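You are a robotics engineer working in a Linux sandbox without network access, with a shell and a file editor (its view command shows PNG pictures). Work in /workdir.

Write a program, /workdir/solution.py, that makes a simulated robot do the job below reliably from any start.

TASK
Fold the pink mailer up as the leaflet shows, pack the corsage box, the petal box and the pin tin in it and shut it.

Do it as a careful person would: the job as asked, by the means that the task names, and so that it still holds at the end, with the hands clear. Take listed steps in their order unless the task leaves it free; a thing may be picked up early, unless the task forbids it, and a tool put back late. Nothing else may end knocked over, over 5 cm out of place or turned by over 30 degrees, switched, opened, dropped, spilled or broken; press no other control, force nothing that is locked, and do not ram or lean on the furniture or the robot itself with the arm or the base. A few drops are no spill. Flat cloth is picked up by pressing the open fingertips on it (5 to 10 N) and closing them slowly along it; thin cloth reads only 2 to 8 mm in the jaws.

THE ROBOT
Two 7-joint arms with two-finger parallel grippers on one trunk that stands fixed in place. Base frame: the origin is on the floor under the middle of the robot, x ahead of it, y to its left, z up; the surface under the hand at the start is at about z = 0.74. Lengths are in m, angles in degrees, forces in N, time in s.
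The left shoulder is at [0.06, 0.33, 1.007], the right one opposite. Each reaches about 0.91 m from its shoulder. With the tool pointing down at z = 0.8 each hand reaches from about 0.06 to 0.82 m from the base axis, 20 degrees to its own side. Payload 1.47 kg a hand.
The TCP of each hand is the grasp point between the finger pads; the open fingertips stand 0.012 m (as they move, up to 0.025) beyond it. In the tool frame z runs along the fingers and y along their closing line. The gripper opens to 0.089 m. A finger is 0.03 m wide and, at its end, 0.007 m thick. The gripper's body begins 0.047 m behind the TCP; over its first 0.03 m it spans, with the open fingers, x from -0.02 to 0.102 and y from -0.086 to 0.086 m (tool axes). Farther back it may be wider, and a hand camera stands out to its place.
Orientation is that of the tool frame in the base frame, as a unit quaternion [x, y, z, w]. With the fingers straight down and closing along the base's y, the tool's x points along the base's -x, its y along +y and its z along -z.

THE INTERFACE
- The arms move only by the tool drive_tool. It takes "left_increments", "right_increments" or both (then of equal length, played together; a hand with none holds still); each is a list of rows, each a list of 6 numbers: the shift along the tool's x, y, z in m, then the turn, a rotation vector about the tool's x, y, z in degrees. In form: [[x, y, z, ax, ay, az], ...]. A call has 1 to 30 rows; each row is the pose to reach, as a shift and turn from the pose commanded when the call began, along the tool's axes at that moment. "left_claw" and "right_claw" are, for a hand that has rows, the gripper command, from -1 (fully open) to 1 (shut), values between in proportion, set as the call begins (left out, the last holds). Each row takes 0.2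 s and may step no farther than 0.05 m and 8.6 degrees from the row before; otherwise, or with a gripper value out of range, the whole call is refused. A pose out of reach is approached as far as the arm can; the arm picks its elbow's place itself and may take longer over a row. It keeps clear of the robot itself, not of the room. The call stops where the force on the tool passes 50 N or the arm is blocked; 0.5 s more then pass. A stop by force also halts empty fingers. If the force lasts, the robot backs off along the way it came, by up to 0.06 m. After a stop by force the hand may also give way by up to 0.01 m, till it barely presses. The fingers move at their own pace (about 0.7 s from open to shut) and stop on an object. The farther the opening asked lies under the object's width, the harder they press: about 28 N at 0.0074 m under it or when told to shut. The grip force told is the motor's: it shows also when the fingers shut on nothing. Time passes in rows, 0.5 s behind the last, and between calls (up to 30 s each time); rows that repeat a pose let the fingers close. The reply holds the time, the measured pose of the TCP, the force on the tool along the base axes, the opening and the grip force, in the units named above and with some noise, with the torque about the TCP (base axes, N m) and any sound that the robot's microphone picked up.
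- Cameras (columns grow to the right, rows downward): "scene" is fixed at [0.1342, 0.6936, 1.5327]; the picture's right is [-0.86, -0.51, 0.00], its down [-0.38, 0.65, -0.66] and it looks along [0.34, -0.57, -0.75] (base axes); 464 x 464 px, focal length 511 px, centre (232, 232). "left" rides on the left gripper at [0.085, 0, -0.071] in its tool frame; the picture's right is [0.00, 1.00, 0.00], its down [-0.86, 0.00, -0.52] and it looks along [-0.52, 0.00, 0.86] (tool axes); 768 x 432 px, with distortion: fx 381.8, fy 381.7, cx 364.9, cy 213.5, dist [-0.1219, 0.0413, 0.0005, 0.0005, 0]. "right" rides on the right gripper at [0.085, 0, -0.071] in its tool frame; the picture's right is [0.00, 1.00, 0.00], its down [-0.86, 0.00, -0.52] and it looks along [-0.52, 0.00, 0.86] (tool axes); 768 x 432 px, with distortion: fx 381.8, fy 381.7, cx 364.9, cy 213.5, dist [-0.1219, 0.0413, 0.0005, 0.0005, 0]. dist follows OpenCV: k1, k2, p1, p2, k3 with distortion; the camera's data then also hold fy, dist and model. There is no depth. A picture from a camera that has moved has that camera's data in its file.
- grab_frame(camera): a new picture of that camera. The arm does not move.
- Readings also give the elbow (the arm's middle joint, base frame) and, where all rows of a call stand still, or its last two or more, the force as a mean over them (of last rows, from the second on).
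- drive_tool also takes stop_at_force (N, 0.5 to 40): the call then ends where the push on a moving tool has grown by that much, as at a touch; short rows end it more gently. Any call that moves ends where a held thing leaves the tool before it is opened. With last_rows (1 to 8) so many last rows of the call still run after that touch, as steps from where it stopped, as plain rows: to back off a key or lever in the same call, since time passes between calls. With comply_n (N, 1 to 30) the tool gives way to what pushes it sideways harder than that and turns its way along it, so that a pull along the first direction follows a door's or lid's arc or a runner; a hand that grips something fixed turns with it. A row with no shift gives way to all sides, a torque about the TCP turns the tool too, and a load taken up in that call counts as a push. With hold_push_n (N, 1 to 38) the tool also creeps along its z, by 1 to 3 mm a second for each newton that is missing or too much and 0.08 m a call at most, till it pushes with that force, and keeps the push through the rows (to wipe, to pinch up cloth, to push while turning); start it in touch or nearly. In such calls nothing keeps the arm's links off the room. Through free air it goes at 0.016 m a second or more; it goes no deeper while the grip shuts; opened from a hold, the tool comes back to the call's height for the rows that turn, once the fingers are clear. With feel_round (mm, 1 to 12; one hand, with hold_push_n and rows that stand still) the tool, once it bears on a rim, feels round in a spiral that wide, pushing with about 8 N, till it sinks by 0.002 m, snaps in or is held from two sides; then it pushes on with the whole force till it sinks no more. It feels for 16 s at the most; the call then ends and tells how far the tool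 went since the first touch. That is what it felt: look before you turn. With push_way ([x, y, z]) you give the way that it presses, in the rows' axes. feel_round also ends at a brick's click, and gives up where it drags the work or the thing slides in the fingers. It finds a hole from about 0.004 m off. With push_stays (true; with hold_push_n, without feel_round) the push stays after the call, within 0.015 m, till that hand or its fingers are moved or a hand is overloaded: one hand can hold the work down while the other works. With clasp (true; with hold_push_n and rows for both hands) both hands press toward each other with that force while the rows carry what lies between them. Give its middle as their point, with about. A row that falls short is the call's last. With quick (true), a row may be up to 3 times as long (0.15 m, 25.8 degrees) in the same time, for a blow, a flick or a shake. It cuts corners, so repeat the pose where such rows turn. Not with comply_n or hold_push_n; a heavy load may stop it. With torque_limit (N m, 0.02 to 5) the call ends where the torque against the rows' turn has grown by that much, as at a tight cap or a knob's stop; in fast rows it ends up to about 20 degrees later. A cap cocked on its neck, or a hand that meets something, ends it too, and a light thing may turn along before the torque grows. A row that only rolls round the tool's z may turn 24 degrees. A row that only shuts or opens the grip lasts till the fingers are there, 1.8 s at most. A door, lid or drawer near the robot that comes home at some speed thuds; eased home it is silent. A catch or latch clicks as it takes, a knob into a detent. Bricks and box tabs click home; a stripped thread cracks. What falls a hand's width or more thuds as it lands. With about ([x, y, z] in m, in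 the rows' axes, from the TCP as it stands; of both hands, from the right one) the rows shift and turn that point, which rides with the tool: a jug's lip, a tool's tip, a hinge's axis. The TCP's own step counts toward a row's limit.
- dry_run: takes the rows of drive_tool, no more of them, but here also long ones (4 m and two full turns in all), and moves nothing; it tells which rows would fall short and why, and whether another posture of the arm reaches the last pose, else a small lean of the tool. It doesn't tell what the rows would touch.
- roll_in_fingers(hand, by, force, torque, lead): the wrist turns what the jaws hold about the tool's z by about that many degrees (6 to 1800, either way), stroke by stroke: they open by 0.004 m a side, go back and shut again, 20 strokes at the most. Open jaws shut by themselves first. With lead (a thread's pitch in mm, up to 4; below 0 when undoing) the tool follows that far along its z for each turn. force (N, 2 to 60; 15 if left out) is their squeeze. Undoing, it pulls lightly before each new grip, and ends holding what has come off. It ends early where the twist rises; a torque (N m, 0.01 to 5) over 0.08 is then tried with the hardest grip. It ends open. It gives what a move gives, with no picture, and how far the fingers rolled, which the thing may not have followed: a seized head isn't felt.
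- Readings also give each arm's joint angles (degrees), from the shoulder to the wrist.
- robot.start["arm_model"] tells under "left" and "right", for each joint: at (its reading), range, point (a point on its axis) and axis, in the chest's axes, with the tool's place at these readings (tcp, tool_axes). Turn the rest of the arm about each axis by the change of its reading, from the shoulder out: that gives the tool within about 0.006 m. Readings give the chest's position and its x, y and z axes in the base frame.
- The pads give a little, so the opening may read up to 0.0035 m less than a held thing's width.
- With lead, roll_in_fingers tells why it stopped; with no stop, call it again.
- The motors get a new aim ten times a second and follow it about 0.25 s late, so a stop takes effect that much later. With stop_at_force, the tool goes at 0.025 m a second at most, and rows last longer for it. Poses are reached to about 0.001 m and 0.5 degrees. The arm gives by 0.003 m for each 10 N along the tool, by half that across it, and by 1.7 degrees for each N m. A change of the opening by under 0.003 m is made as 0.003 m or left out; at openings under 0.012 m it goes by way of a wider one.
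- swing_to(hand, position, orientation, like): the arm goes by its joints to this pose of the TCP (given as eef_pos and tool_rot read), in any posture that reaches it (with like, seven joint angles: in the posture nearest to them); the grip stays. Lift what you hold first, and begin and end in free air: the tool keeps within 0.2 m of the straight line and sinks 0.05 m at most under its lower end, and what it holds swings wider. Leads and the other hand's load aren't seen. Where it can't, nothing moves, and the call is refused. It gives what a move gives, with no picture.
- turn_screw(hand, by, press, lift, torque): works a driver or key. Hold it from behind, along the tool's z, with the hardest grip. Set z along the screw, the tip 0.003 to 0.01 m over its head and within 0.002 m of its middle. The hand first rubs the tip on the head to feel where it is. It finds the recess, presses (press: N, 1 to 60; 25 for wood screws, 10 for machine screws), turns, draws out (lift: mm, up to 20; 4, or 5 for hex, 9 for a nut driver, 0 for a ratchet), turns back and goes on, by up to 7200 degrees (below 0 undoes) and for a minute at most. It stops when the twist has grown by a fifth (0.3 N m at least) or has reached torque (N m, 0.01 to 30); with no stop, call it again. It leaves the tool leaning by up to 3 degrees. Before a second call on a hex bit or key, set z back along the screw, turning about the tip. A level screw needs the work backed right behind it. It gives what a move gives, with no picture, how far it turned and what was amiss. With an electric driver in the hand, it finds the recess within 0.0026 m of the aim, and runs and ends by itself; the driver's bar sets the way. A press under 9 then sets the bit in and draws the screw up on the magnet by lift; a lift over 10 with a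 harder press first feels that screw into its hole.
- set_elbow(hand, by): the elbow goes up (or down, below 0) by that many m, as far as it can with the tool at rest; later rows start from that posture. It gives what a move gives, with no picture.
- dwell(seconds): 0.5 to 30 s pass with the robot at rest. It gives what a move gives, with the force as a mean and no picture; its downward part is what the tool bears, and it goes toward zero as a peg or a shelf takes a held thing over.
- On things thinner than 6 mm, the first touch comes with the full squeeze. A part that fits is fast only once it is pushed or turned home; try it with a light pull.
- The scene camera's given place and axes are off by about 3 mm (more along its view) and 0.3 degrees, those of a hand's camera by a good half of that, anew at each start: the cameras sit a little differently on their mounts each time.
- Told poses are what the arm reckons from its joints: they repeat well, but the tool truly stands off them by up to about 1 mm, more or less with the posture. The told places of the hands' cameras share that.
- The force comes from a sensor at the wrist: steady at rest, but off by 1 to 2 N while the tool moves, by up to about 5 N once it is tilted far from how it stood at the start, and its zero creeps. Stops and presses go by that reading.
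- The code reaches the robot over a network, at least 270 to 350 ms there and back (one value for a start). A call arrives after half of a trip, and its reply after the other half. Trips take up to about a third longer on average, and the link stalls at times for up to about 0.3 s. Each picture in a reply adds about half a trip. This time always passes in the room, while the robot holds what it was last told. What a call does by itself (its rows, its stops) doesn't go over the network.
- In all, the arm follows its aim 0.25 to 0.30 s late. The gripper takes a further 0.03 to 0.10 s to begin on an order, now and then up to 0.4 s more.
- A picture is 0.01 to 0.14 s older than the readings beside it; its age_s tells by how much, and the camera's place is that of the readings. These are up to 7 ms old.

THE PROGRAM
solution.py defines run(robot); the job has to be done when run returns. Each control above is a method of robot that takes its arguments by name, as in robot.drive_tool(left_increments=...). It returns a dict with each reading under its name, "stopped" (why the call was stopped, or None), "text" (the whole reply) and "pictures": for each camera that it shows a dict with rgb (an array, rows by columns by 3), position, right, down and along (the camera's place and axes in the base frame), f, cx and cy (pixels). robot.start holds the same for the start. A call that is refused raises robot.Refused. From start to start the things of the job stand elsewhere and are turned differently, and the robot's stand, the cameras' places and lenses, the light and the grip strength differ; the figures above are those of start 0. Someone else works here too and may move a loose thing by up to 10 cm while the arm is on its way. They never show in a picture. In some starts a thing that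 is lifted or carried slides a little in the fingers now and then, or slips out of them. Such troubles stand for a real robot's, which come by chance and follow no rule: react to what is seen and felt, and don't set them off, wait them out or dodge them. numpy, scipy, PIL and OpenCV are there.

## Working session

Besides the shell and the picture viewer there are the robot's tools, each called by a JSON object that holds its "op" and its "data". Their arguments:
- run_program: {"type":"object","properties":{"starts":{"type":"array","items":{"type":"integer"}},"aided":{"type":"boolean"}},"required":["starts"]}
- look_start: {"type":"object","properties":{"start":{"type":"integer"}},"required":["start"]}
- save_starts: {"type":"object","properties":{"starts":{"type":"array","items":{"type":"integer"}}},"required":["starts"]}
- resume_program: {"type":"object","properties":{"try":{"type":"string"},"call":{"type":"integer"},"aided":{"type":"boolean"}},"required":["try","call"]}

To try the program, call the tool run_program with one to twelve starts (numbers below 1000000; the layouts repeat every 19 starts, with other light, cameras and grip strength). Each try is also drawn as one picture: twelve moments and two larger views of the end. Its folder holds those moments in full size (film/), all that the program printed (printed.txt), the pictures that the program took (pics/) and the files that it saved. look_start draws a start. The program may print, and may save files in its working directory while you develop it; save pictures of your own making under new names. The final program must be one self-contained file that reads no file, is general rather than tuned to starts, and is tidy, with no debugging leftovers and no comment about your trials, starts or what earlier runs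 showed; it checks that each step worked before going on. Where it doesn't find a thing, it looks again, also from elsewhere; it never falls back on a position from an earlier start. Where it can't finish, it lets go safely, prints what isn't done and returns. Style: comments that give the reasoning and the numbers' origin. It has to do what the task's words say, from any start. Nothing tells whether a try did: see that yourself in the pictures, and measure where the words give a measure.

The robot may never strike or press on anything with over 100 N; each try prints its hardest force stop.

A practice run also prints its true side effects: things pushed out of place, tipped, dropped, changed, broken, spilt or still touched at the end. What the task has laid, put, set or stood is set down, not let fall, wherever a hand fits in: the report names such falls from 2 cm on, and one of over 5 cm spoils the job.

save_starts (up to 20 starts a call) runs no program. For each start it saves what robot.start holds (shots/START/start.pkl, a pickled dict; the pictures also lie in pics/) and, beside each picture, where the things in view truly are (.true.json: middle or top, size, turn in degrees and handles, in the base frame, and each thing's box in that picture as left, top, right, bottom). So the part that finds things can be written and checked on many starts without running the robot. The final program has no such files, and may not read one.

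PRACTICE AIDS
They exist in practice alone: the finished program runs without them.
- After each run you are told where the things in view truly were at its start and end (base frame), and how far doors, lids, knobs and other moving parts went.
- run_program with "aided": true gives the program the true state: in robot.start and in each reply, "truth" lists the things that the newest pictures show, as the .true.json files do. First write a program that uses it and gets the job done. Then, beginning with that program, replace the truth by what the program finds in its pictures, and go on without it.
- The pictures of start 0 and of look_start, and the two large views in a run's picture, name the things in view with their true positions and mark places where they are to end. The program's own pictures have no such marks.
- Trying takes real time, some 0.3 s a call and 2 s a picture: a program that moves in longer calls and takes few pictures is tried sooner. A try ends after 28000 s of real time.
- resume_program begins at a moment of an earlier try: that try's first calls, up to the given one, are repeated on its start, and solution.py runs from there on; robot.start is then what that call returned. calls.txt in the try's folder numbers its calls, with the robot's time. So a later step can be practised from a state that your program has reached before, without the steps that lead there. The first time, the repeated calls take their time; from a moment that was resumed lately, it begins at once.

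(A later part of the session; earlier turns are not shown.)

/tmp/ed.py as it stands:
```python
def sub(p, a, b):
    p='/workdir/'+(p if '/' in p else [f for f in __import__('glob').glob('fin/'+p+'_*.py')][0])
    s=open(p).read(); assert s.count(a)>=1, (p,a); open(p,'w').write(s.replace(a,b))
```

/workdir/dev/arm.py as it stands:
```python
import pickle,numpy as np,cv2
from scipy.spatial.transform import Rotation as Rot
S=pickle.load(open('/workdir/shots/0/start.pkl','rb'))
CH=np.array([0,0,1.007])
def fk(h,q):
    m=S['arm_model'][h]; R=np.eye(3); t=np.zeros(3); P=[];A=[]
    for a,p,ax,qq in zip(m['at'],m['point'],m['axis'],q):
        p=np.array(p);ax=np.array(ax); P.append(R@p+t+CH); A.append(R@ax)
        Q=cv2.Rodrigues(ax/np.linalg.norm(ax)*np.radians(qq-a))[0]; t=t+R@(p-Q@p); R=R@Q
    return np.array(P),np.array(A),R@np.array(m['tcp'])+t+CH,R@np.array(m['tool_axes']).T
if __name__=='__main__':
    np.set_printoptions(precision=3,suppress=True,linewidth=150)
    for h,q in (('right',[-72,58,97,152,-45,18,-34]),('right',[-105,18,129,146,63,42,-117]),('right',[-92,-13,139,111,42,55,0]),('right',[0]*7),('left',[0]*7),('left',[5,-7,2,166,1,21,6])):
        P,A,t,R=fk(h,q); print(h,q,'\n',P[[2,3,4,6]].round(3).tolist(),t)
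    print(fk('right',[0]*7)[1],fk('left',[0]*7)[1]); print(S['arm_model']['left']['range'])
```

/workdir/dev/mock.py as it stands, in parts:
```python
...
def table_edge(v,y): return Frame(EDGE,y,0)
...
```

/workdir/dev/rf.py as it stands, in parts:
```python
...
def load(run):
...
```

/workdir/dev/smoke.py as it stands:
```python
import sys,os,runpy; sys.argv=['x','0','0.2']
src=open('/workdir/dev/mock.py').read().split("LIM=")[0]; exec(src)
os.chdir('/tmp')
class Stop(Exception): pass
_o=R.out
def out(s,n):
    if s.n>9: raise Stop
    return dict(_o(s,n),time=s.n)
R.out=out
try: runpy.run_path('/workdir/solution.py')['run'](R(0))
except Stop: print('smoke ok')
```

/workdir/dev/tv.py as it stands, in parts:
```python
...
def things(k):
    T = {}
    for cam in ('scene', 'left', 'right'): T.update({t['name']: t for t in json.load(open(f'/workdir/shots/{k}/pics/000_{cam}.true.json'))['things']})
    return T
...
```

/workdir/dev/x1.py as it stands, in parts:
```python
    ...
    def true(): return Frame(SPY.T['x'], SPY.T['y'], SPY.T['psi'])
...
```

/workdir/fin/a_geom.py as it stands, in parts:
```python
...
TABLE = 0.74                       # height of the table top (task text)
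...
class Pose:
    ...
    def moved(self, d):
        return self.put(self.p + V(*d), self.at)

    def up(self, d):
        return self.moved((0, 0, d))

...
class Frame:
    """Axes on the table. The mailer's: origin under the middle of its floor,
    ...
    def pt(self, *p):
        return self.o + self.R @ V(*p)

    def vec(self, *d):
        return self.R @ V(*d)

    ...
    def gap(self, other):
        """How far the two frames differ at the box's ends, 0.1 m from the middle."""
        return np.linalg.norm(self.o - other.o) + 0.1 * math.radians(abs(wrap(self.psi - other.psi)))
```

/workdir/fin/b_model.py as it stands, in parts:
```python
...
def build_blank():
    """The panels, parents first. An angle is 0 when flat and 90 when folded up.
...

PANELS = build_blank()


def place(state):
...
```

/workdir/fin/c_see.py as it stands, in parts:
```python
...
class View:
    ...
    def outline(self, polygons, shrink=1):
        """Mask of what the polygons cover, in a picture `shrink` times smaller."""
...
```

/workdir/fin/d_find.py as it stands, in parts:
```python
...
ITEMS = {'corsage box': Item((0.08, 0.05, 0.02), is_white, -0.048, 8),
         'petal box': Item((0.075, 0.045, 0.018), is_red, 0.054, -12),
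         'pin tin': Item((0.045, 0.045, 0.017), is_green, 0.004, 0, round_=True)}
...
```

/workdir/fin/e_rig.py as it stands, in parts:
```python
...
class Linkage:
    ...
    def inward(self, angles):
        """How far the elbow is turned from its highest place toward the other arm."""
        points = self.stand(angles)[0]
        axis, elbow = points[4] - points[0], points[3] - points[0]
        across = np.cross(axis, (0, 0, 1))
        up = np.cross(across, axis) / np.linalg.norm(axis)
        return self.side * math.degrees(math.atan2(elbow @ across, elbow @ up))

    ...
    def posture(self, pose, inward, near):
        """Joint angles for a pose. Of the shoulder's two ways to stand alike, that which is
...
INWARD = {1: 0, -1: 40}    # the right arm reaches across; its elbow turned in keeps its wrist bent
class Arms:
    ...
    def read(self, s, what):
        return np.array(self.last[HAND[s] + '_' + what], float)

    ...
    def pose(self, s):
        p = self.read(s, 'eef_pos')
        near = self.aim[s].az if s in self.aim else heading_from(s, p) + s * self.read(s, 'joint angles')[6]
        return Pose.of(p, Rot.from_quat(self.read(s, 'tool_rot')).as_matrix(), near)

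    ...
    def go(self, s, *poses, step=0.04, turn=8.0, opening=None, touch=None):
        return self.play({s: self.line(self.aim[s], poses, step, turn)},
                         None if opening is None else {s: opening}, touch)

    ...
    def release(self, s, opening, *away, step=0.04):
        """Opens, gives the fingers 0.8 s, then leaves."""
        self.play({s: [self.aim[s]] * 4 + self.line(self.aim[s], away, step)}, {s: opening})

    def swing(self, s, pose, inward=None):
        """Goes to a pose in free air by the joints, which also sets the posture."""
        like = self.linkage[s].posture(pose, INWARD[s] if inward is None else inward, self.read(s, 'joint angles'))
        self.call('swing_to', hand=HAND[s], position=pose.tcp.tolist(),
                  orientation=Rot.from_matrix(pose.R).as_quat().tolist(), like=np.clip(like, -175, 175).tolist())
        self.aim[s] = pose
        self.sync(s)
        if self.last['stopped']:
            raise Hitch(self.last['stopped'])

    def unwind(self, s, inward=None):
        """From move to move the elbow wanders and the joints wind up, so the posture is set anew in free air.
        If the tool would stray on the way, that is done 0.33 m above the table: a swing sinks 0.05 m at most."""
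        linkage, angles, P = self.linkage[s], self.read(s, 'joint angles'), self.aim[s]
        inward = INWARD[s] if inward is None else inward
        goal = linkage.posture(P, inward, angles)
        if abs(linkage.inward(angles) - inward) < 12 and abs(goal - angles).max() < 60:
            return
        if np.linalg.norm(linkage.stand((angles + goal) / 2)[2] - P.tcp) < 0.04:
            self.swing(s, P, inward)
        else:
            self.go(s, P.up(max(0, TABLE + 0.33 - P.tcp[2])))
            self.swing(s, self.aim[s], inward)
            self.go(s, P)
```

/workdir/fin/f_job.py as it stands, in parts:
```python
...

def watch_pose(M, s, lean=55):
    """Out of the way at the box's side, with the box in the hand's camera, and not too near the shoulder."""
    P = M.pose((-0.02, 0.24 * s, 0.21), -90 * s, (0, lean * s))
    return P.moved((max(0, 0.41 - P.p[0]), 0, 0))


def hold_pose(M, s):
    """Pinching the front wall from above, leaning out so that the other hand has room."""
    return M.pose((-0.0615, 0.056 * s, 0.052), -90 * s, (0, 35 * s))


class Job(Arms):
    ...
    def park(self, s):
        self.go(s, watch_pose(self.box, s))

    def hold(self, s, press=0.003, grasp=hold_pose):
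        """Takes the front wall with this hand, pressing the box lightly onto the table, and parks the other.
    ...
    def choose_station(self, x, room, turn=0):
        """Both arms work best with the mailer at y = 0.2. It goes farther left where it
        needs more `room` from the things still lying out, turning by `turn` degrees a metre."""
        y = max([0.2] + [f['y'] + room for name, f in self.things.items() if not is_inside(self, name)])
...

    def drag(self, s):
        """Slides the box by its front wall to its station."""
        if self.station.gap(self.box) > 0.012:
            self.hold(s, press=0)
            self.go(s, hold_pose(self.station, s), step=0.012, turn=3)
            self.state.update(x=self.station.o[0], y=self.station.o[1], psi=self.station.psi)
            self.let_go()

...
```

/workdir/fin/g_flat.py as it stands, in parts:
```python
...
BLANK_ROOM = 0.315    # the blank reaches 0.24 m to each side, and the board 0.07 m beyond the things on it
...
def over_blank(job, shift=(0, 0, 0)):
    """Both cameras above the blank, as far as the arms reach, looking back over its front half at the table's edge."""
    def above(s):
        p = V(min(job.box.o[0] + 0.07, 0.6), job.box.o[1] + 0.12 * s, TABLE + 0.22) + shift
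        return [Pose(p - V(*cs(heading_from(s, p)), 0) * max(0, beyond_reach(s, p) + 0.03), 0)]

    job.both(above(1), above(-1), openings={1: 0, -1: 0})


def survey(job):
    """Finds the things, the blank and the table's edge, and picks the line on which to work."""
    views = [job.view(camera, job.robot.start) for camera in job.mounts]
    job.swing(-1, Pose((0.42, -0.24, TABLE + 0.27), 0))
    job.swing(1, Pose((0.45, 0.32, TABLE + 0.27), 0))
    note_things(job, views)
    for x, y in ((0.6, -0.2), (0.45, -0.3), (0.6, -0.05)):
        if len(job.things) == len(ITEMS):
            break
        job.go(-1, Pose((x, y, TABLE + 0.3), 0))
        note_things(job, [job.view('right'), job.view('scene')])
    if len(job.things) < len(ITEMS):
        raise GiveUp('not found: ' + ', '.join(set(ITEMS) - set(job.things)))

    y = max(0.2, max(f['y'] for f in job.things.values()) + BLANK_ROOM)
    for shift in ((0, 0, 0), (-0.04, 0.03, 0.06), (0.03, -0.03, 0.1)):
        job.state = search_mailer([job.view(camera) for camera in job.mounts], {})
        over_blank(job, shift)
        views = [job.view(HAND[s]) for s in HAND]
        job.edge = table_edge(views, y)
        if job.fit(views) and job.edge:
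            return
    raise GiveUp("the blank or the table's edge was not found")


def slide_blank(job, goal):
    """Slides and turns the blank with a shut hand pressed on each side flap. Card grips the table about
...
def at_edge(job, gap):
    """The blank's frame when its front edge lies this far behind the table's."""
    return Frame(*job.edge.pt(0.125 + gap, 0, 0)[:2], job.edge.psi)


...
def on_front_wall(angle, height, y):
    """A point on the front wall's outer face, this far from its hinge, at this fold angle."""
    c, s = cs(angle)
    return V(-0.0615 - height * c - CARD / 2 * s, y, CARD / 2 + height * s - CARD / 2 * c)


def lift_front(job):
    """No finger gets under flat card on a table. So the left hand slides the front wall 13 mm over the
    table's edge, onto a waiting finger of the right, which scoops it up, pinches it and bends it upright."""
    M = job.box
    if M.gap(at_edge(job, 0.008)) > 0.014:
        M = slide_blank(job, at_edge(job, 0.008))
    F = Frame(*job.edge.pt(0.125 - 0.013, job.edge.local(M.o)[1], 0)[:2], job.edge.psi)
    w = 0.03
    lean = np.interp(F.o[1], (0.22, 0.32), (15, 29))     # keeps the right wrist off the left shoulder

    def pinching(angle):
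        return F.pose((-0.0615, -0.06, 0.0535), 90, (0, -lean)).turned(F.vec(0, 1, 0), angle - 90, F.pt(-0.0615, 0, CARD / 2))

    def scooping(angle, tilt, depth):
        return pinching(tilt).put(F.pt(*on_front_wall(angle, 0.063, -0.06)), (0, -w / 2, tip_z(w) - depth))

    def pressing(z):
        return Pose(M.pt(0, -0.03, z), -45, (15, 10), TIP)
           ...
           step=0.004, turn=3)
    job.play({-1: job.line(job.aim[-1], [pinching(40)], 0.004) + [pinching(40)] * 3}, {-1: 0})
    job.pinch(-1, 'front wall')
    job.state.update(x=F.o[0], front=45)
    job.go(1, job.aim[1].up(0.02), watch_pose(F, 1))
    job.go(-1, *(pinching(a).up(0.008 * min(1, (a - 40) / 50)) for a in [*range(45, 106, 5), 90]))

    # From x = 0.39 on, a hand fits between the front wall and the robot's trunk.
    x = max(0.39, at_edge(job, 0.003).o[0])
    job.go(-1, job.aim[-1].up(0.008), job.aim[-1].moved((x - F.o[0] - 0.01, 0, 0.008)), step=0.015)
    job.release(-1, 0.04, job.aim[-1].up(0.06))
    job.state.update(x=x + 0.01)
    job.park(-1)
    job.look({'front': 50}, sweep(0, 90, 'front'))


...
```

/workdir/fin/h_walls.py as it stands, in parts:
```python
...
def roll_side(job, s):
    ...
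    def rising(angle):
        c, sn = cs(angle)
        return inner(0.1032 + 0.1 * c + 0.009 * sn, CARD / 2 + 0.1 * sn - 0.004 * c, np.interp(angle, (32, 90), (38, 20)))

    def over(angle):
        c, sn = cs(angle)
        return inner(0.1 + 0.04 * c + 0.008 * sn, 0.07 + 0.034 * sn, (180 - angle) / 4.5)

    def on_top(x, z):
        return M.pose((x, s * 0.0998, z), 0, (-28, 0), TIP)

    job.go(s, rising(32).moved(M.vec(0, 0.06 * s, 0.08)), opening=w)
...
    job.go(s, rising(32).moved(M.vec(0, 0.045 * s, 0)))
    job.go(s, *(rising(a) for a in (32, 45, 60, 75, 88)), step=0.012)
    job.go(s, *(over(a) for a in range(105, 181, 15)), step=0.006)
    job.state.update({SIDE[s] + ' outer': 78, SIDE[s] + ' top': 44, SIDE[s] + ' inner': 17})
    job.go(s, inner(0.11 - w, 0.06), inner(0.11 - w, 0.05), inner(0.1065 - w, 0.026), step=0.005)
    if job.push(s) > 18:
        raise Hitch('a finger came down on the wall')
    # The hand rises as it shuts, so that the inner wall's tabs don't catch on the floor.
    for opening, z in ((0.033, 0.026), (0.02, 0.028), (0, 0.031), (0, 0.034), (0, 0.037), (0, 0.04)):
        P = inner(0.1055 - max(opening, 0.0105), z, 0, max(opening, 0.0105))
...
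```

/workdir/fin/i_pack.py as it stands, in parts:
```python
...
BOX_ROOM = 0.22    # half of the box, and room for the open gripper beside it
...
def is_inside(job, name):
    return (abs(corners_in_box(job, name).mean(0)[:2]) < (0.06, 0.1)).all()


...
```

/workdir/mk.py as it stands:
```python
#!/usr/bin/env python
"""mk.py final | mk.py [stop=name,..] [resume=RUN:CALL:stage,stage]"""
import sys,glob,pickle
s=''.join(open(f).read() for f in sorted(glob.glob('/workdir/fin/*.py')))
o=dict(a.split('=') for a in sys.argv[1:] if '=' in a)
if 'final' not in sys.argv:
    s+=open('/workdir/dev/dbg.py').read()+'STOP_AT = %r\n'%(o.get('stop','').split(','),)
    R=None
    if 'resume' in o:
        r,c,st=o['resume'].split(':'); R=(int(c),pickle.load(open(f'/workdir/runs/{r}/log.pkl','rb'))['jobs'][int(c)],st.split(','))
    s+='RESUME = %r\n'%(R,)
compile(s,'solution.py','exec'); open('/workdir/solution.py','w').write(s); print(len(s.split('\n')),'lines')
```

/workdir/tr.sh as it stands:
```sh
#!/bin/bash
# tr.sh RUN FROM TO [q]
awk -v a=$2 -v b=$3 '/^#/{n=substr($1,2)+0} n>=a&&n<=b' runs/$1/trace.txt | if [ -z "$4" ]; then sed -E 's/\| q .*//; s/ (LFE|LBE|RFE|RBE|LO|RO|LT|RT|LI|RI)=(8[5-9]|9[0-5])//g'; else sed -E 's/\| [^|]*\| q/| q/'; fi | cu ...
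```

```bash
cd /workdir
./tr.sh 051_start8 24 47 q; grep -n ">>" runs/051_start8/trace.txt | head -3; ./tr.sh 051_start0 1 369 q | grep -B1 ">>" | cut -c1-200; ls runs/051_start8/film
```

```text
#26 t=46 calibrate:1053 | l [55, 209, 140] F[0, 0, 0] w0.0 | r [56, -210, 139] F[0, 0, 0] w0.0 | q [-3, -3, -30, 134, 9, 54, -130] [-84, -25, 129, 112, 35, 49, -62] ey-173
#29 t=50 calibrate:1053 | l [66, 139, 170] F[0, 0, 0] w0.0 | r [67, -141, 170] F[0, 0, 0] w0.0 | q [19, -17, -37, 141, -12, 53, -175] [-99, -36, 145, 83, 21, 68, -121] ey-130
#32 t=55 lift_front:1092 | l [12, 99, 181] F[0, 0, 0] w0.0 | r [-140, -79, 84] F[0, 0, 0] w30.0 | q [5, -16, -23, 138, -1, 72, -75] [-45, -43, 118, 125, -47, -4, 40] ey-144
   >> right hand out of reach, approached as far as the arm can: row 14 (row 14: the arm would meet the other arm; short by 0.009 m and 0.0 degrees)
#33 t=57 lift_front:1092 | l [5, 94, 183] F[-1, 0, 0] w0.0 | r [-145, -72, 60] F[0, 0, 0] w30.0 | q [3, -16, -21, 138, 0, 74, -61] [-50, -45, 122, 120, -66, -3, 59] ey-128
   >> right hand out of reach, approached as far as the arm can: row 3 (row 3: the arm would meet the robot's body; short by 0.02 m and 0.0 degrees)
#34 t=58 clear:939 | l [5, 94, 183] F[-1, 0, 0] w12.0 | r [-144, -72, 60] F[0, 0, 0] w30.0 | q [3, -16, -21, 138, 0, 74, -61] [-50, -45, 122, 120, -66, -3, 59] ey-128
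#35 t=60 clear:939 | l [5, 94, 183] F[0, 0, 0] w12.0 | r [-144, -72, 60] F[0, 0, 0] w42.0 | q [3, -16, -21, 138, 0, 74, -61] [-50, -45, 122, 120, -66, -3, 59] ey-128
#36 t=62 clear:944 | l [17, 103, 250] F[-1, 0, 0] w12.0 | r [-144, -72, 60] F[0, 0, 0] w42.0 | q [3, -16, -21, 127, 0, 86, -61] [-50, -45, 122, 120, -66, -3, 59] ey-128
#37 t=63 clear:944 | l [17, 103, 251] F[-1, 0, 0] w12.0 | r [-149, -77, 68] F[0, 0, 0] w42.0 | q [3, -16, -21, 127, 0, 86, -61] [-48, -43, 121, 121, -66, -2, 59] ey-137
   >> right hand out of reach, approached as far as the arm can: row 2 (row 2: the arm would meet the other arm; short by 0.014 m and 0.0 degrees)
#38 t=64 clear:944 | l [17, 103, 251] F[-1, 0, 0] w12.0 | r [-150, -78, 68] F[0, 0, 0] w42.0 | q [3, -16, -21, 127, 0, 86, -61] [-48, -43, 121, 121, -66, -2, 59] ey-137
   >> right hand out of reach, approached as far as the arm can: row 1 (row 1: the arm would meet the other arm; short by 0.013 m and 0.0 degrees)
#42 t=67 unwind:802 | l [17, 103, 251] F[-1, 0, 0] w12.0 | r [-150, -78, 68] F[0, 0, 0] w42.0 | q [3, -16, -21, 127, 0, 86, -61] [-48, -43, 121, 121, -66, -2, 59] ey-137
   >> right hand out of reach, approached as far as the arm can: row 1 (row 1: the arm would meet the other arm; short by 0.037 m and 0.0 degrees)
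#43 t=68 clear:939 | l [17, 103, 251] F[-1, 0, 0] w24.0 | r [-150, -78, 68] F[0, 0, 0] w42.0 | q [3, -16, -21, 127, 0, 86, -61] [-48, -43, 121, 121, -66, -2, 59] ey-137
#44 t=70 clear:939 | l [17, 103, 251] F[-1, 0, 0] w24.0 | r [-150, -78, 68] F[0, 0, 0] w54.0 | q [3, -16, -21, 127, 0, 86, -61] [-48, -43, 121, 121, -66, -2, 59] ey-137
#45 t=72 clear:944 | l [30, 112, 318] F[-1, 0, 0] w24.0 | r [-150, -78, 68] F[0, 0, 0] w54.0 | q [3, -14, -21, 114, 1, 97, -61] [-48, -43, 121, 121, -66, -2, 59] ey-137
#46 t=73 clear:944 | l [30, 111, 318] F[-1, 0, 0] w24.0 | r [-150, -78, 68] F[0, 0, 0] w54.0 | q [3, -14, -21, 114, 1, 97, -61] [-48, -43, 121, 121, -66, -2, 59] ey-137
   >> right hand out of reach, approached as far as the arm can: row 1 (row 1: the arm would meet the other arm; short by 0.013 m and 0.0 degrees)
#47 t=74 clear:944 | l [30, 111, 318] F[-1, 0, 0] w24.0 | r [-150, -78, 68] F[0, 0, 0] w54.0 | q [3, -14, -21, 114, 1, 97, -61] [-48, -43, 121, 121, -66, -2, 59] ey-137
   >> right hand out of reach, approached as far as the arm can: row 1 (row 1: the arm would meet the other arm; short by 0.014 m and 0.0 degrees)
16:   >> right hand out of reach, approached as far as the arm can: row 14 (row 14: the arm would meet the other arm; short by 0.009 m and 0.0 degrees)
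18:   >> right hand out of reach, approached as far as the arm can: row 3 (row 3: the arm would meet the robot's body; short by 0.02 m and 0.0 degrees)
23:   >> right hand out of reach, approached as far as the arm can: row 2 (row 2: the arm would meet the other arm; short by 0.014 m and 0.0 degrees)
#42 t=87 unwind:802 | l [18, 242, 210] F[-1, 0, 1] w0.0 | r [1, -238, 210] F[0, 0, 0] w40.0 | q [-3, 10, -42, 120, 42, 98, -148] [-117, 12, 140, 143, 68, 46, -119] ey-365 SET_ELBOW
   >> right hand out of reach, approached as far as the arm can: row 1
--
#58 t=124 crease_front:1139 | l [28, 141, 173] F[-1, 0, 1] w0.0 | r [-26, -180, 190] F[0, 0, 0] w0.0 | q [10, 0, -32, 130, 35, 77, -126] [-108, 8, 148, 138, 40, 34, -84] ey-335 SET_ELBOW
   >> right hand out of reach, approached as far as the arm can: row 1
--
#60 t=126 unwind:802 | l [15, 240, 211] F[-1, 0, 2] w0.0 | r [-1, -240, 210] F[0, 0, 0] w0.0 | q [-3, 9, -41, 121, 42, 97, -146] [-106, 14, 129, 143, 64, 45, -118] ey-380 SET_ELBOW
   >> right hand out of reach, approached as far as the arm can: row 1
--
#62 t=129 unwind:802 | l [15, 240, 211] F[-1, 0, 1] w0.0 | r [0, -240, 270] F[0, 0, 0] w0.0 | q [-3, 9, -41, 121, 42, 97, -146] [-122, 19, 145, 140, 58, 49, -107] ey-390 SET_ELBOW
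   >> right hand out of reach, approached as far as the arm can: row 1
--
#217 t=453 roll_side:1342 | l [-4, 99, 94] F[0, 0, 3] w0.0 | r [-61, -57, 51] F[0, 1, 0] w2.8 | q [-112, 8, 107, 153, -79, 7, 76] [-83, -51, 118, 112, 98, 62, -111] ey-82
   >> heard: click, click
--
#246 t=516 roll_side:1342 | l [-63, 56, 52] F[0, 0, 2] w2.8 | r [-5, -98, 95] F[0, 0, 2] w0.0 | q [-24, 5, 22, 148, 57, 41, -136] [-67, -68, 104, 109, 69, 42, 7] ey-56
   >> heard: click, click
--
#346 t=720 fold_lid_parts:1592 | l [-22, 233, 330] F[-1, 0, 2] w69.9 | r [0, -223, 265] F[0, 0, 0] w69.9 | q [-46, 3, 3, 107, 40, 109, -133] [-98, 12, 122, 134, 69, 50, -113] ey-371 SET_ELBOW
   >> right hand out of reach, approached as far as the arm can: row 1
00_0s.png
01_8s.png
02_8s.png
03_13s.png
04_25s.png
05_30s.png
06_46s.png
07_55s.png
08_62s.png
09_64s.png
10_70s.png
11_74s.png
```

View /workdir/runs/051_start8/film.png

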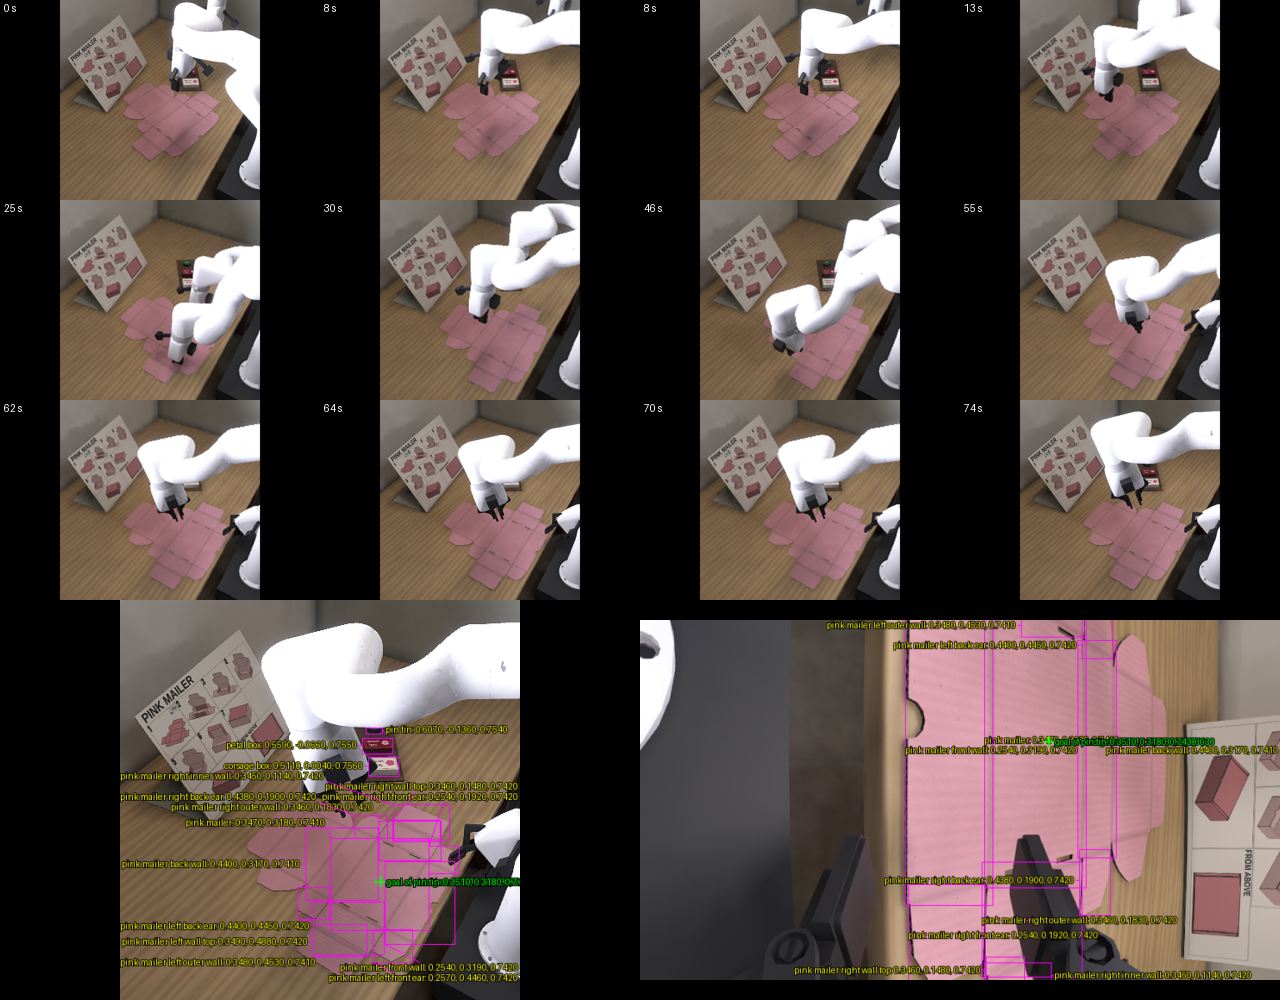

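```bash
cd /workdir && cat > /tmp/s3.py <<'E'
import glob,json,numpy as np
exec(''.join(open(f).read() for f in sorted(glob.glob('/workdir/fin/*.py'))))
E=json.load(open('dev/edges.json'))
RIM=np.concatenate([p.rim for p in PANELS.values()])
def cy(T,x,r):
    return max([0]+[(ty-RIM[:,1]+np.sqrt(np.maximum(r*r-(x+RIM[:,0]-tx)**2,0)))[abs(x+RIM[:,0]-tx)<r].max(initial=0) for tx,ty in T])
for K in range(19):
    TR={t['name']:t for f in glob.glob(f'/workdir/shots/{K}/pics/*.true.json') for t in (lambda d:d if isinstance(d,list) else d.get('things',d))(json.load(open(f)))}
    T=[TR[n].get('centre',TR[n].get('middle'))[:2] for n in ITEMS if n in TR]; e=E[K] or .21
    b=TR.get('order board')
    print(K,e,np.round(T,2).tolist(),'scoop %.3f crease %.3f walls %.3f old %.3f'%(cy(T,e+.133,.09),cy(T,max(.39,e+.128),.09),cy(T,.48,.09),max(t[1] for t in T)+.315), b and np.round(b['size'],3) if K==0 else '')
E
python /tmp/s3.py
```

```text
0 0.21 [[0.52, -0.18], [0.43, -0.18], [0.35, -0.18]] scoop 0.148 crease 0.148 walls 0.148 old 0.138 [0.11  0.26  0.006]
1 0.2 [[0.45, -0.22], [0.53, -0.21], [0.62, -0.21]] scoop 0.084 crease 0.108 walls 0.111 old 0.105 
2 0.204 [[0.43, -0.27], [0.52, -0.28], [0.6, -0.3]] scoop 0.042 crease 0.052 walls 0.052 old 0.042 
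3 0.262 [[0.33, -0.24], [0.41, -0.27], [0.49, -0.3]] scoop 0.083 crease 0.084 walls 0.051 old 0.074 
4 0.353 [[0.61, -0.28], [0.57, -0.2], [0.52, -0.13]] scoop 0.191 crease 0.191 walls 0.191 old 0.182 
5 0.258 [[0.6, -0.16], [0.57, -0.24], [0.53, -0.32]] scoop 0.075 crease 0.075 walls 0.132 old 0.154 
6 0.264 [[0.57, -0.18], [0.51, -0.12], [0.45, -0.06]] scoop 0.264 crease 0.264 walls 0.263 old 0.254 
7 0.202 [[0.27, -0.15], [0.35, -0.16], [0.44, -0.17]] scoop 0.175 crease 0.166 walls 0.158 old 0.166 
8 0.214 [[0.51, 0.0], [0.56, -0.07], [0.61, -0.14]] scoop 0.239 crease 0.299 walls 0.328 old 0.319 
9 0.306 [[0.56, -0.26], [0.5, -0.2], [0.45, -0.14]] scoop 0.189 crease 0.189 walls 0.188 old 0.179 
10 0.251 [[0.41, -0.17], [0.5, -0.15], [0.58, -0.12]] scoop 0.159 crease 0.163 walls 0.191 old 0.192 
11 0.26 [[0.33, -0.3], [0.42, -0.3], [0.5, -0.31]] scoop 0.025 crease 0.025 walls 0.020 old 0.015 
12 0.214 [[0.4, -0.39], [0.38, -0.31], [0.36, -0.22]] scoop 0.103 crease 0.102 walls 0.079 old 0.093 
13 0.211 [[0.51, -0.22], [0.45, -0.15], [0.39, -0.09]] scoop 0.234 crease 0.234 walls 0.226 old 0.224 
14 0.307 [[0.53, -0.1], [0.47, -0.16], [0.41, -0.22]] scoop 0.218 crease 0.215 walls 0.226 old 0.216 
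15 0.252 [[0.44, -0.09], [0.49, -0.16], [0.54, -0.23]] scoop 0.238 crease 0.238 walls 0.238 old 0.228 
16 0.202 [[0.57, -0.19], [0.57, -0.27], [0.57, -0.36]] scoop 0.048 crease 0.049 walls 0.130 old 0.128 
17 0.256 [[0.38, -0.4], [0.46, -0.36], [0.53, -0.31]] scoop 0.000 crease 0.000 walls 0.014 old 0.004 
18 0.213 [[0.47, -0.24], [0.41, -0.18], [0.34, -0.13]] scoop 0.198 crease 0.198 walls 0.146 old 0.188 
```

```bash
cd /workdir && grep -n "BLANK_ROOM\|BOX_ROOM\|choose_station\|\.edge\b" fin/*.py dev/mock.py | cut -c1-170; grep -n "def table_edge" -A32 fin/d_find.py fin/c_see.py | cut -d- -f3- | cut -c1-150
```

```text
fin/f_job.py:25:        self.edge = None      # the table's front edge, at the y where the flat blank is worked
fin/f_job.py:116:    def choose_station(self, x, room, turn=0):
fin/g_flat.py:5:BLANK_ROOM = 0.315    # the blank reaches 0.24 m to each side, and the board 0.07 m beyond the things on it
fin/g_flat.py:38:    y = max(0.2, max(f['y'] for f in job.things.values()) + BLANK_ROOM)
fin/g_flat.py:43:        job.edge = table_edge(views, y)
fin/g_flat.py:44:        if job.fit(views) and job.edge:
fin/g_flat.py:83:    return Frame(*job.edge.pt(0.125 + gap, 0, 0)[:2], job.edge.psi)
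fin/g_flat.py:97:    edge = table_edge(views[:4], job.edge.o[1])
fin/g_flat.py:102:    job.state, job.edge, job.calibrated = state, edge, True
fin/g_flat.py:117:    F = Frame(*job.edge.pt(0.125 - 0.013, job.edge.local(M.o)[1], 0)[:2], job.edge.psi)
fin/g_flat.py:156:        slide_blank(job, Frame(0.4, job.edge.o[1], 0))
fin/i_pack.py:5:BOX_ROOM = 0.22    # half of the box, and room for the open gripper beside it
fin/i_pack.py:80:        if not inside and y > 0.025 - BOX_ROOM and abs(x) < 0.2:
fin/i_pack.py:82:            job.choose_station(LID_X, BOX_ROOM)
fin/k_run.py:12:    job.choose_station(*station)
fin/k_run.py:31:        move_box(job, -s, WALLS_X, BLANK_ROOM, turn)
fin/k_run.py:47:    move_box(job, 1, LID_X, BOX_ROOM)
dev/mock.py:104:    job.things={}; job.station=job.box; job.edge=Frame(EDGE,y,0)
fin/d_find.py:39:def table_edge(views, y):
    """The table's front edge near y as a Frame on it, from where the wood ends; None if unseen."""
    xs, ys = np.arange(0.14, 0.42, 0.001), y + np.arange(-0.3, 0.3, 0.005)
    X, Y = np.meshgrid(xs, ys)
    points = []
    for v in views:
        uv, depth = v.project(np.stack([X, Y, np.full(X.shape, TABLE)], -1))
        seen = v.inside(uv, 2) & (depth > 0.02) & (v.sample(v.free, uv) > 0.9)
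        top = v.sample(v.wood * (v.light > -0.75).astype(np.float32), uv)
        rest = np.maximum(top, v.sample(v.pink * (v.light > -0.4).astype(np.float32), uv))
        for row_y, t, r, ok in zip(ys, top, rest, seen):
            # wood for 8 mm behind the edge, neither wood nor card for 15 mm before it
            rises = [i for i in np.flatnonzero((t[1:] > 0.5) & (t[:-1] <= 0.5)) if 18 <= i < len(xs) - 10
                     and ok[i - 18:i + 10].all() and t[i + 2:i + 10].mean() > 0.7 and r[i - 17:i - 2].mean() < 0.25]
            if rises:
                i = rises[0]
                points.append((xs[i] + 0.001 * (0.5 - t[i]) / (t[i + 1] - t[i]), row_y - y))
    if len(points) < 25:
        return None
    x, dy = np.array(points).T
    line = V(0, np.median(x))
    for band in (0.02, 0.006, 0.003):
        near = abs(x - np.polyval(line, dy)) < band
        if near.sum() < 20:
            return None
        line = np.polyfit(dy[near], x[near], 1)
    return Frame(line[1], y, -math.degrees(math.atan(line[0])))


GROUND = TABLE + 0.0045    # things lie on the board (6 mm) or on the box's floor (3 mm)


class Item:
```

```bash
cd /workdir && python - <<'E'
exec(open('/tmp/ed.py').read())
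sub('f','''    def choose_station(self, x, room, turn=0):
        """Both arms work best with the mailer at y = 0.2. It goes farther left where it
        needs more `room` from the things still lying out, turning by `turn` degrees a metre."""
        y = max([0.2] + [f['y'] + room for name, f in self.things.items() if not is_inside(self, name)])
        self.station = Frame(x, y, turn * (y - 0.2))
''','''    def choose_station(self, x, outline, turn=0):
        """Both arms work best with the mailer at y = 0.2. It goes farther left, turning by `turn` degrees a metre,
        where its outline would come within 0.085 m of a thing: the board reaches 0.071 m from those on it."""
        y = WORK_Y
        for name, f in self.things.items():
            if not is_inside(self, name):
                left = 0.085 ** 2 - (x + outline[:, 0] - f['x']) ** 2
                y = max([y, *(f['y'] - outline[left > 0, 1] + np.sqrt(left[left > 0]))])
        self.station = Frame(x, y, turn * (y - WORK_Y))
        return self.station
''')
sub('f','''        """Slides the box by its front wall to its station."""
        if self.station.gap(self.box) > 0.012:
            self.hold(s, press=0)
            self.go(s, hold_pose(self.station, s), step=0.012, turn=3)
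            self.state.update(x=self.station.o[0], y=self.station.o[1], psi=self.station.psi)
''','''        """Slides the box by its front wall to its station, by the way that is farthest from the things."""
        if self.station.gap(self.box) > 0.012:
            (x0, y0, _), (x, y, _), psi = self.hold(s, press=0).o, self.station.o, self.station.psi
            corner = Frame(x0, y, psi) if y > y0 else Frame(x, y0, psi)
            self.go(s, hold_pose(corner, s), hold_pose(self.station, s), step=0.012, turn=3)
            self.state.update(x=x, y=y, psi=psi)
''')
sub('f','''def watch_pose(''','''WORK_Y = 0.2


def watch_pose(''')
sub('f',"# the table's front edge, at the y where the flat blank is worked","# the table's front edge")
sub('b','''PANELS = build_blank()
''','''PANELS = build_blank()
BLANK = np.concatenate([p.rim for p in PANELS.values()])
''')
sub('g','''BLANK_ROOM = 0.315    # the blank reaches 0.24 m to each side, and the board 0.07 m beyond the things on it


''','')
sub('g','''    y = max(0.2, max(f['y'] for f in job.things.values()) + BLANK_ROOM)
''','')
sub('g','table_edge(views, y)','table_edge(views, WORK_Y)')
sub('g','table_edge(views[:4], job.edge.o[1])','table_edge(views[:4], WORK_Y)')
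sub('g',"the table's edge, and picks the line on which to work.","the table's edge.")
sub('g','''    return Frame(*job.edge.pt(0.125 + gap, 0, 0)[:2], job.edge.psi)''','''    y = job.choose_station(job.edge.o[0] + 0.125 + gap, BLANK).o[1]
    return Frame(*job.edge.pt(0.125 + gap, y - WORK_Y, 0)[:2], job.edge.psi)''')
sub('g','''    w = 0.03
    lean = np.interp(F.o[1], (0.22, 0.32), (15, 29))     # keeps the right wrist off the left shoulder
''','''    w = 0.03
    y = np.clip(0.14 - F.o[1], -0.085, -0.06)     # the wrist has to fit between the trunk and the left shoulder
''')
sub('g','F.pose((-0.0615, -0.06, 0.0535), 90, (0, -lean))','F.pose((-0.0615, y, 0.0535), 90, (0, -15))')
sub('g','on_front_wall(angle, 0.063, -0.06)','on_front_wall(angle, 0.063, y)')
sub('g','''    x = max(0.39, at_edge(job, 0.003).o[0])
    job.go(-1, job.aim[-1].up(0.008), job.aim[-1].moved((x - F.o[0] - 0.01, 0, 0.008)), step=0.015)
    job.release(-1, 0.04, job.aim[-1].up(0.06))
    job.state.update(x=x + 0.01)
''','''    x, y, _ = job.choose_station(max(0.4, F.o[0] + 0.026), BLANK).o
    P, left = job.aim[-1].up(0.008), max(0, y - F.o[1])
    job.go(-1, P, P.moved((0, left, 0)), P.moved((x - F.o[0] - 0.02, left, 0)), step=0.015)
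    job.release(-1, 0.04, job.aim[-1].up(0.06))
    job.state.update(x=x, y=F.o[1] + left)
''')
sub('g','slide_blank(job, Frame(0.4, job.edge.o[1], 0))','slide_blank(job, job.choose_station(0.4, BLANK))')
sub('i','''BOX_ROOM = 0.22    # half of the box, and room for the open gripper beside it
''','''BOX_ROOM = np.array([(x, -0.135) for x in np.arange(-0.12, 0.13, 0.02)])    # lets the open gripper down beside the box
''')
sub('i',"y > 0.025 - BOX_ROOM and abs(x) < 0.2","y > -0.195 and abs(x) < 0.15")
sub('k','WALLS_X, BLANK_ROOM, turn','WALLS_X, BLANK, turn')
E
for k in 0 8 6 13; do echo == $k; timeout 200 python dev/mock.py $k | sed 's/[lr]\.sw=[0-8]\?[0-9] \?\b//g' | awk 'NF>3'; done; ./tr.sh 051_start0 200 226 q
```

```text
== 0
calibrate        7  69 l.j4=162 
lift_front      16 120 r.odd=172 r.dq=23
fold_back0.     27 130 l.j7=172 l.ez=891 
fold_ears1      17 106 l.j4=168 l.j7=170 l.j6=-1
fold_ears-1     20 117 r.sw=106 r.j7=170
packco          12 100 r.j7=166
packpe          12 111 r.j7=168
fold_lid_parts  43 203 r.odd=172 r.dq=22
The mailer is folded, packed and shut.
268 calls 1782 rows 63 pics 19 extra
== 8
calibrate        7  74 l.j4=177 
lift_front      14 123 r.odd=168 r.dq=24
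crease_fron0.    7  72 gap=128
fold_back0.     26 130 l.ez=889 
fold_ears1      18 106 l.j4=169 l.j7=170 l.j6=-1 
fold_ears-1     17 106 r.j7=167
packco          12  80 r.j7=167
packpe          12  83 r.j7=166
fold_lid_parts  39 195 r.odd=171 r.err=16 r.dq=28
The mailer is folded, packed and shut.
263 calls 1757 rows 65 pics 14 extra
== 6
calibrate        7  81 l.j7=172 
lift_front      14 116 r.j6=0
fold_back0.     26 130 l.j7=166 l.ez=890 
fold_ears1      17 105 l.j4=169 l.j7=170 l.j6=-2 
fold_ears-1     19 117 r.sw=101 r.j4min=44 r.j7=170
roll_side1      19 132 gap=109 
packco          12  79 r.j7=167
packpe          12  81 r.j7=167 r.err=1
fold_lid_parts  39 195 r.odd=171 r.dq=21
The mailer is folded, packed and shut.
256 calls 1724 rows 63 pics 13 extra
== 13
calibrate       14 141 l.j4=173 
lift_front      15 119 r.dq=24
fold_back0.     27 130 l.j7=167 l.ez=890 
fold_ears1      17 106 l.j4=168 l.j7=170 l.j6=-2
fold_ears-1     20 117 r.sw=105 r.j7=170
packco          12  79 r.j7=167
packpe          12  81 r.j7=167 r.err=2
fold_lid_parts  39 195 r.odd=171 r.dq=22
The mailer is folded, packed and shut.
270 calls 1793 rows 67 pics 18 extra
#202 t=413 hold:910 | l [-17, 238, 209] F[-1, 1, 2] w0.0 | r [-61, -57, 51] F[-1, 1, 5] w3.2 | q [-38, 11, -2, 116, 42, 92, -139] [-83, -51, 118, 112, 98, 62, -111] ey-82
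#203 t=417 roll_side:1321 | l [-21, 283, 134] F[0, 0, 2] w46.5 | r [-61, -57, 51] F[1, 2, 4] w2.8 | q [-36, 0, -6, 141, 60, 58, -80] [-83, -51, 118, 112, 98, 62, -112] ey-82
#204 t=419 unwind:802 | l [-22, 283, 330] F[0, 0, 2] w46.5 | r [-61, -57, 51] F[0, 2, 5] w2.8 | q [-37, -18, -8, 128, 46, 77, -53] [-83, -51, 118, 112, 98, 62, -112] ey-82
#205 t=421 swing:784 | l [-21, 284, 330] F[0, 0, 2] w46.5 | r [-61, -57, 50] F[-1, -1, 6] w2.8 | q [-113, -31, 52, 125, 65, 102, -67] [-83, -51, 118, 112, 98, 62, -112] ey-82 SWING_TO
#206 t=423 unwind:804 | l [-23, 284, 133] F[0, 0, 2] w46.5 | r [-61, -57, 50] F[0, -1, 4] w2.8 | q [-137, -15, 92, 140, 69, 71, -85] [-83, -51, 118, 112, 98, 62, -112] ey-82
#207 t=425 roll_side:1323 | l [-22, 269, 54] F[0, 0, 2] w46.5 | r [-60, -57, 50] F[-1, 0, 6] w2.8 | q [-156, -29, 114, 141, 84, 74, -97] [-83, -51, 118, 112, 98, 62, -112] ey-82
#208 t=429 roll_side:1324 | l [-23, 144, 113] F[1, 1, 2] w46.5 | r [-61, -57, 50] F[0, 0, 6] w2.8 | q [-136, 19, 133, 161, 58, 6, -56] [-83, -51, 118, 112, 98, 62, -112] ey-82
#209 t=435 roll_side:1325 | l [-25, 83, 91] F[1, 1, 4] w47.1 | r [-61, -58, 50] F[0, -1, 5] w2.8 | q [-111, 15, 110, 155, -86, 15, 83] [-83, -51, 118, 112, 98, 62, -112] ey-82
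#210 t=438 roll_side:1327 | l [-26, 82, 47] F[1, -1, 3] w47.6 | r [-61, -58, 50] F[0, 0, 5] w2.8 | q [-143, -9, 143, 144, -130, -3, 137] [-83, -51, 118, 112, 98, 62, -112] ey-82
#211 t=439 roll_side:1333 | l [-26, 88, 48] F[1, 0, 1] w33.1 | r [-61, -57, 50] F[0, 0, 5] w2.8 | q [-145, -8, 144, 144, -131, -3, 138] [-83, -51, 118, 112, 98, 62, -112] ey-82
#212 t=442 roll_side:1333 | l [-27, 93, 51] F[1, 0, -2] w23.7 | r [-61, -58, 51] F[0, 0, 6] w2.8 | q [-143, -8, 141, 144, -130, -3, 136] [-83, -51, 118, 112, 99, 62, -112] ey-83
#213 t=443 roll_side:1333 | l [-27, 100, 53] F[0, 1, 0] w9.7 | r [-61, -57, 51] F[-1, 1, 5] w2.8 | q [-144, -7, 141, 144, -132, -4, 136] [-83, -51, 118, 112, 98, 62, -112] ey-82
#214 t=445 roll_side:1336 | l [-27, 100, 52] F[1, 0, 0] w9.2 | r [-61, -57, 50] F[1, 1, 2] w2.8 | q [-146, -7, 143, 144, -133, -4, 137] [-83, -51, 118, 112, 98, 62, -112] ey-82
#215 t=448 roll_side:1339 | l [-26, 100, 118] F[1, 0, 1] w25.3 | r [-61, -57, 51] F[0, 1, 0] w2.8 | q [-121, 26, 118, 157, -78, 23, 71] [-83, -51, 118, 112, 98, 62, -111] ey-82
#216 t=450 roll_side:1341 | l [-4, 99, 104] F[1, 0, 1] w0.0 | r [-61, -57, 51] F[0, 1, 1] w2.8 | q [-114, 14, 110, 153, -77, 13, 73] [-83, -51, 118, 112, 98, 62, -111] ey-82
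#217 t=453 roll_side:1342 | l [-4, 99, 94] F[0, 0, 3] w0.0 | r [-61, -57, 51] F[0, 1, 0] w2.8 | q [-112, 8, 107, 153, -79, 7, 76] [-83, -51, 118, 112, 98, 62, -111] ey-82
   >> heard: click, click
#218 t=454 roll_side:1343 | l [-4, 100, 121] F[1, -1, 1] w0.0 | r [-61, -57, 51] F[0, 1, 0] w2.8 | q [-115, 22, 113, 154, -75, 20, 68] [-83, -51, 118, 112, 98, 62, -111] ey-82
#219 t=458 park:892 | l [-21, 240, 210] F[0, 0, 2] w0.0 | r [-61, -57, 50] F[-1, 0, 2] w2.8 | q [-110, 91, 100, 120, -33, 84, -74] [-83, -51, 118, 112, 98, 62, -111] ey-82
#220 t=459 unwind:802 | l [-20, 240, 330] F[0, 0, 2] w0.0 | r [-61, -57, 51] F[0, 1, 0] w2.8 | q [-106, 84, 113, 110, -23, 90, -67] [-83, -51, 118, 112, 98, 62, -111] ey-82
#221 t=463 swing:784 | l [-21, 239, 330] F[0, 0, 2] w0.0 | r [-61, -57, 50] F[0, 0, 0] w2.8 | q [-46, 3, 5, 108, 43, 104, -128] [-83, -51, 118, 112, 98, 62, -111] ey-82 SWING_TO
#222 t=465 unwind:804 | l [-21, 239, 210] F[-1, 0, 2] w0.0 | r [-61, -57, 50] F[0, 1, 1] w2.8 | q [-44, 10, 4, 118, 42, 91, -139] [-83, -51, 118, 112, 98, 62, -111] ey-82
#225 t=468 let_go:917 | l [-21, 240, 210] F[-1, 0, 2] w0.0 | r [-61, -57, 53] F[0, 1, 0] w2.8 | q [-44, 10, 4, 118, 42, 91, -139] [-83, -51, 118, 112, 98, 62, -111] ey-83
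#226 t=470 let_go:918 | l [-20, 239, 210] F[-1, 0, 2] w0.0 | r [-60, -58, 163] F[0, 1, 0] w29.9 | q [-44, 10, 4, 118, 42, 91, -139] [-75, -42, 106, 111, 84, 66, -101] ey-119
```

```bash
cd /workdir && python - <<'E'
exec(open('/tmp/ed.py').read())
sub('e','''    def swing(self, s, pose, inward=None):''','''    def swing(self, s, pose):''')
sub('e','INWARD[s] if inward is None else inward, self.read','INWARD[s], self.read')
sub('e','''    def unwind(self, s, inward=None):''','''    def unwind(self, s):''')
sub('e','''        inward = INWARD[s] if inward is None else inward
        goal = linkage.posture(P, inward, angles)
        if abs(linkage.inward(angles) - inward) < 12 and''','''        goal = linkage.posture(P, INWARD[s], angles)
        if abs(linkage.inward(angles) - INWARD[s]) < 12 and''')
sub('e','''            self.swing(s, P, inward)
        else:
            self.go(s, P.up(max(0, TABLE + 0.33 - P.tcp[2])))
            self.swing(s, self.aim[s], inward)
            self.go(s, P)''','''            self.swing(s, P)
        else:
            self.swing_over(s, P)

    def swing_over(self, s, pose):
        """A swing may stray sideways but sinks 0.05 m at most, so it is safe from 0.33 m above the table."""
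        def high(P):
            return P.up(max(0, TABLE + 0.33 - P.tcp[2]))

        self.go(s, high(self.aim[s]))
        self.swing(s, high(pose))
        self.go(s, pose)''')
sub('e','''so the posture is set anew in free air.
        If the tool would stray on the way, that is done 0.33 m above the table: a swing sinks 0.05 m at most."""''','''so the posture is set anew:
        on the spot if the tool hardly strays on the way, else higher up."""''')
sub('h','''    job.go(s, rising(32).moved(M.vec(0, 0.06 * s, 0.08)), opening=w)
    job.unwind(s, 38)         # with the elbow high, the forearm would line up with the leaning tool
    job.go(s, rising(32).moved(M.vec(0, 0.045 * s, 0)))
''','''    job.go(s, rising(32).moved(M.vec(0, 0.06 * s, 0.08)), rising(32).moved(M.vec(0, 0.045 * s, 0)), opening=w)
''')
sub('f','''        self.go(s, watch_pose(self.box, s))
''','''        """A wrist that is straight or bent backward would run into its stop on the way, so it is swung round."""
        (self.go if self.read(s, 'joint angles')[5] > 10 else self.swing_over)(s, watch_pose(self.box, s))
''')
E
for k in 0 8; do echo == $k; timeout 200 python dev/mock.py $k | sed 's/[lr]\.sw=[0-8]\?[0-9] \?\b//g' | grep "roll\|mailer"; done; python mk.py && python dev/smoke.py | tail -1
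```

```text
== 0
roll_side1      16 119 l.j4=165 l.j6=-63 l.err=41 l.dq=60
roll_side-1     22 143 
The mailer is folded, packed and shut.
== 8
roll_side1      16 119 l.j6=-0 l.dq=27
roll_side-1     21 143 
The mailer is folded, packed and shut.
1828 lines
Stopped: the blank or the table's edge was not found. Not done: finding the things, folding the mailer, packing, shutting the mailer.
```

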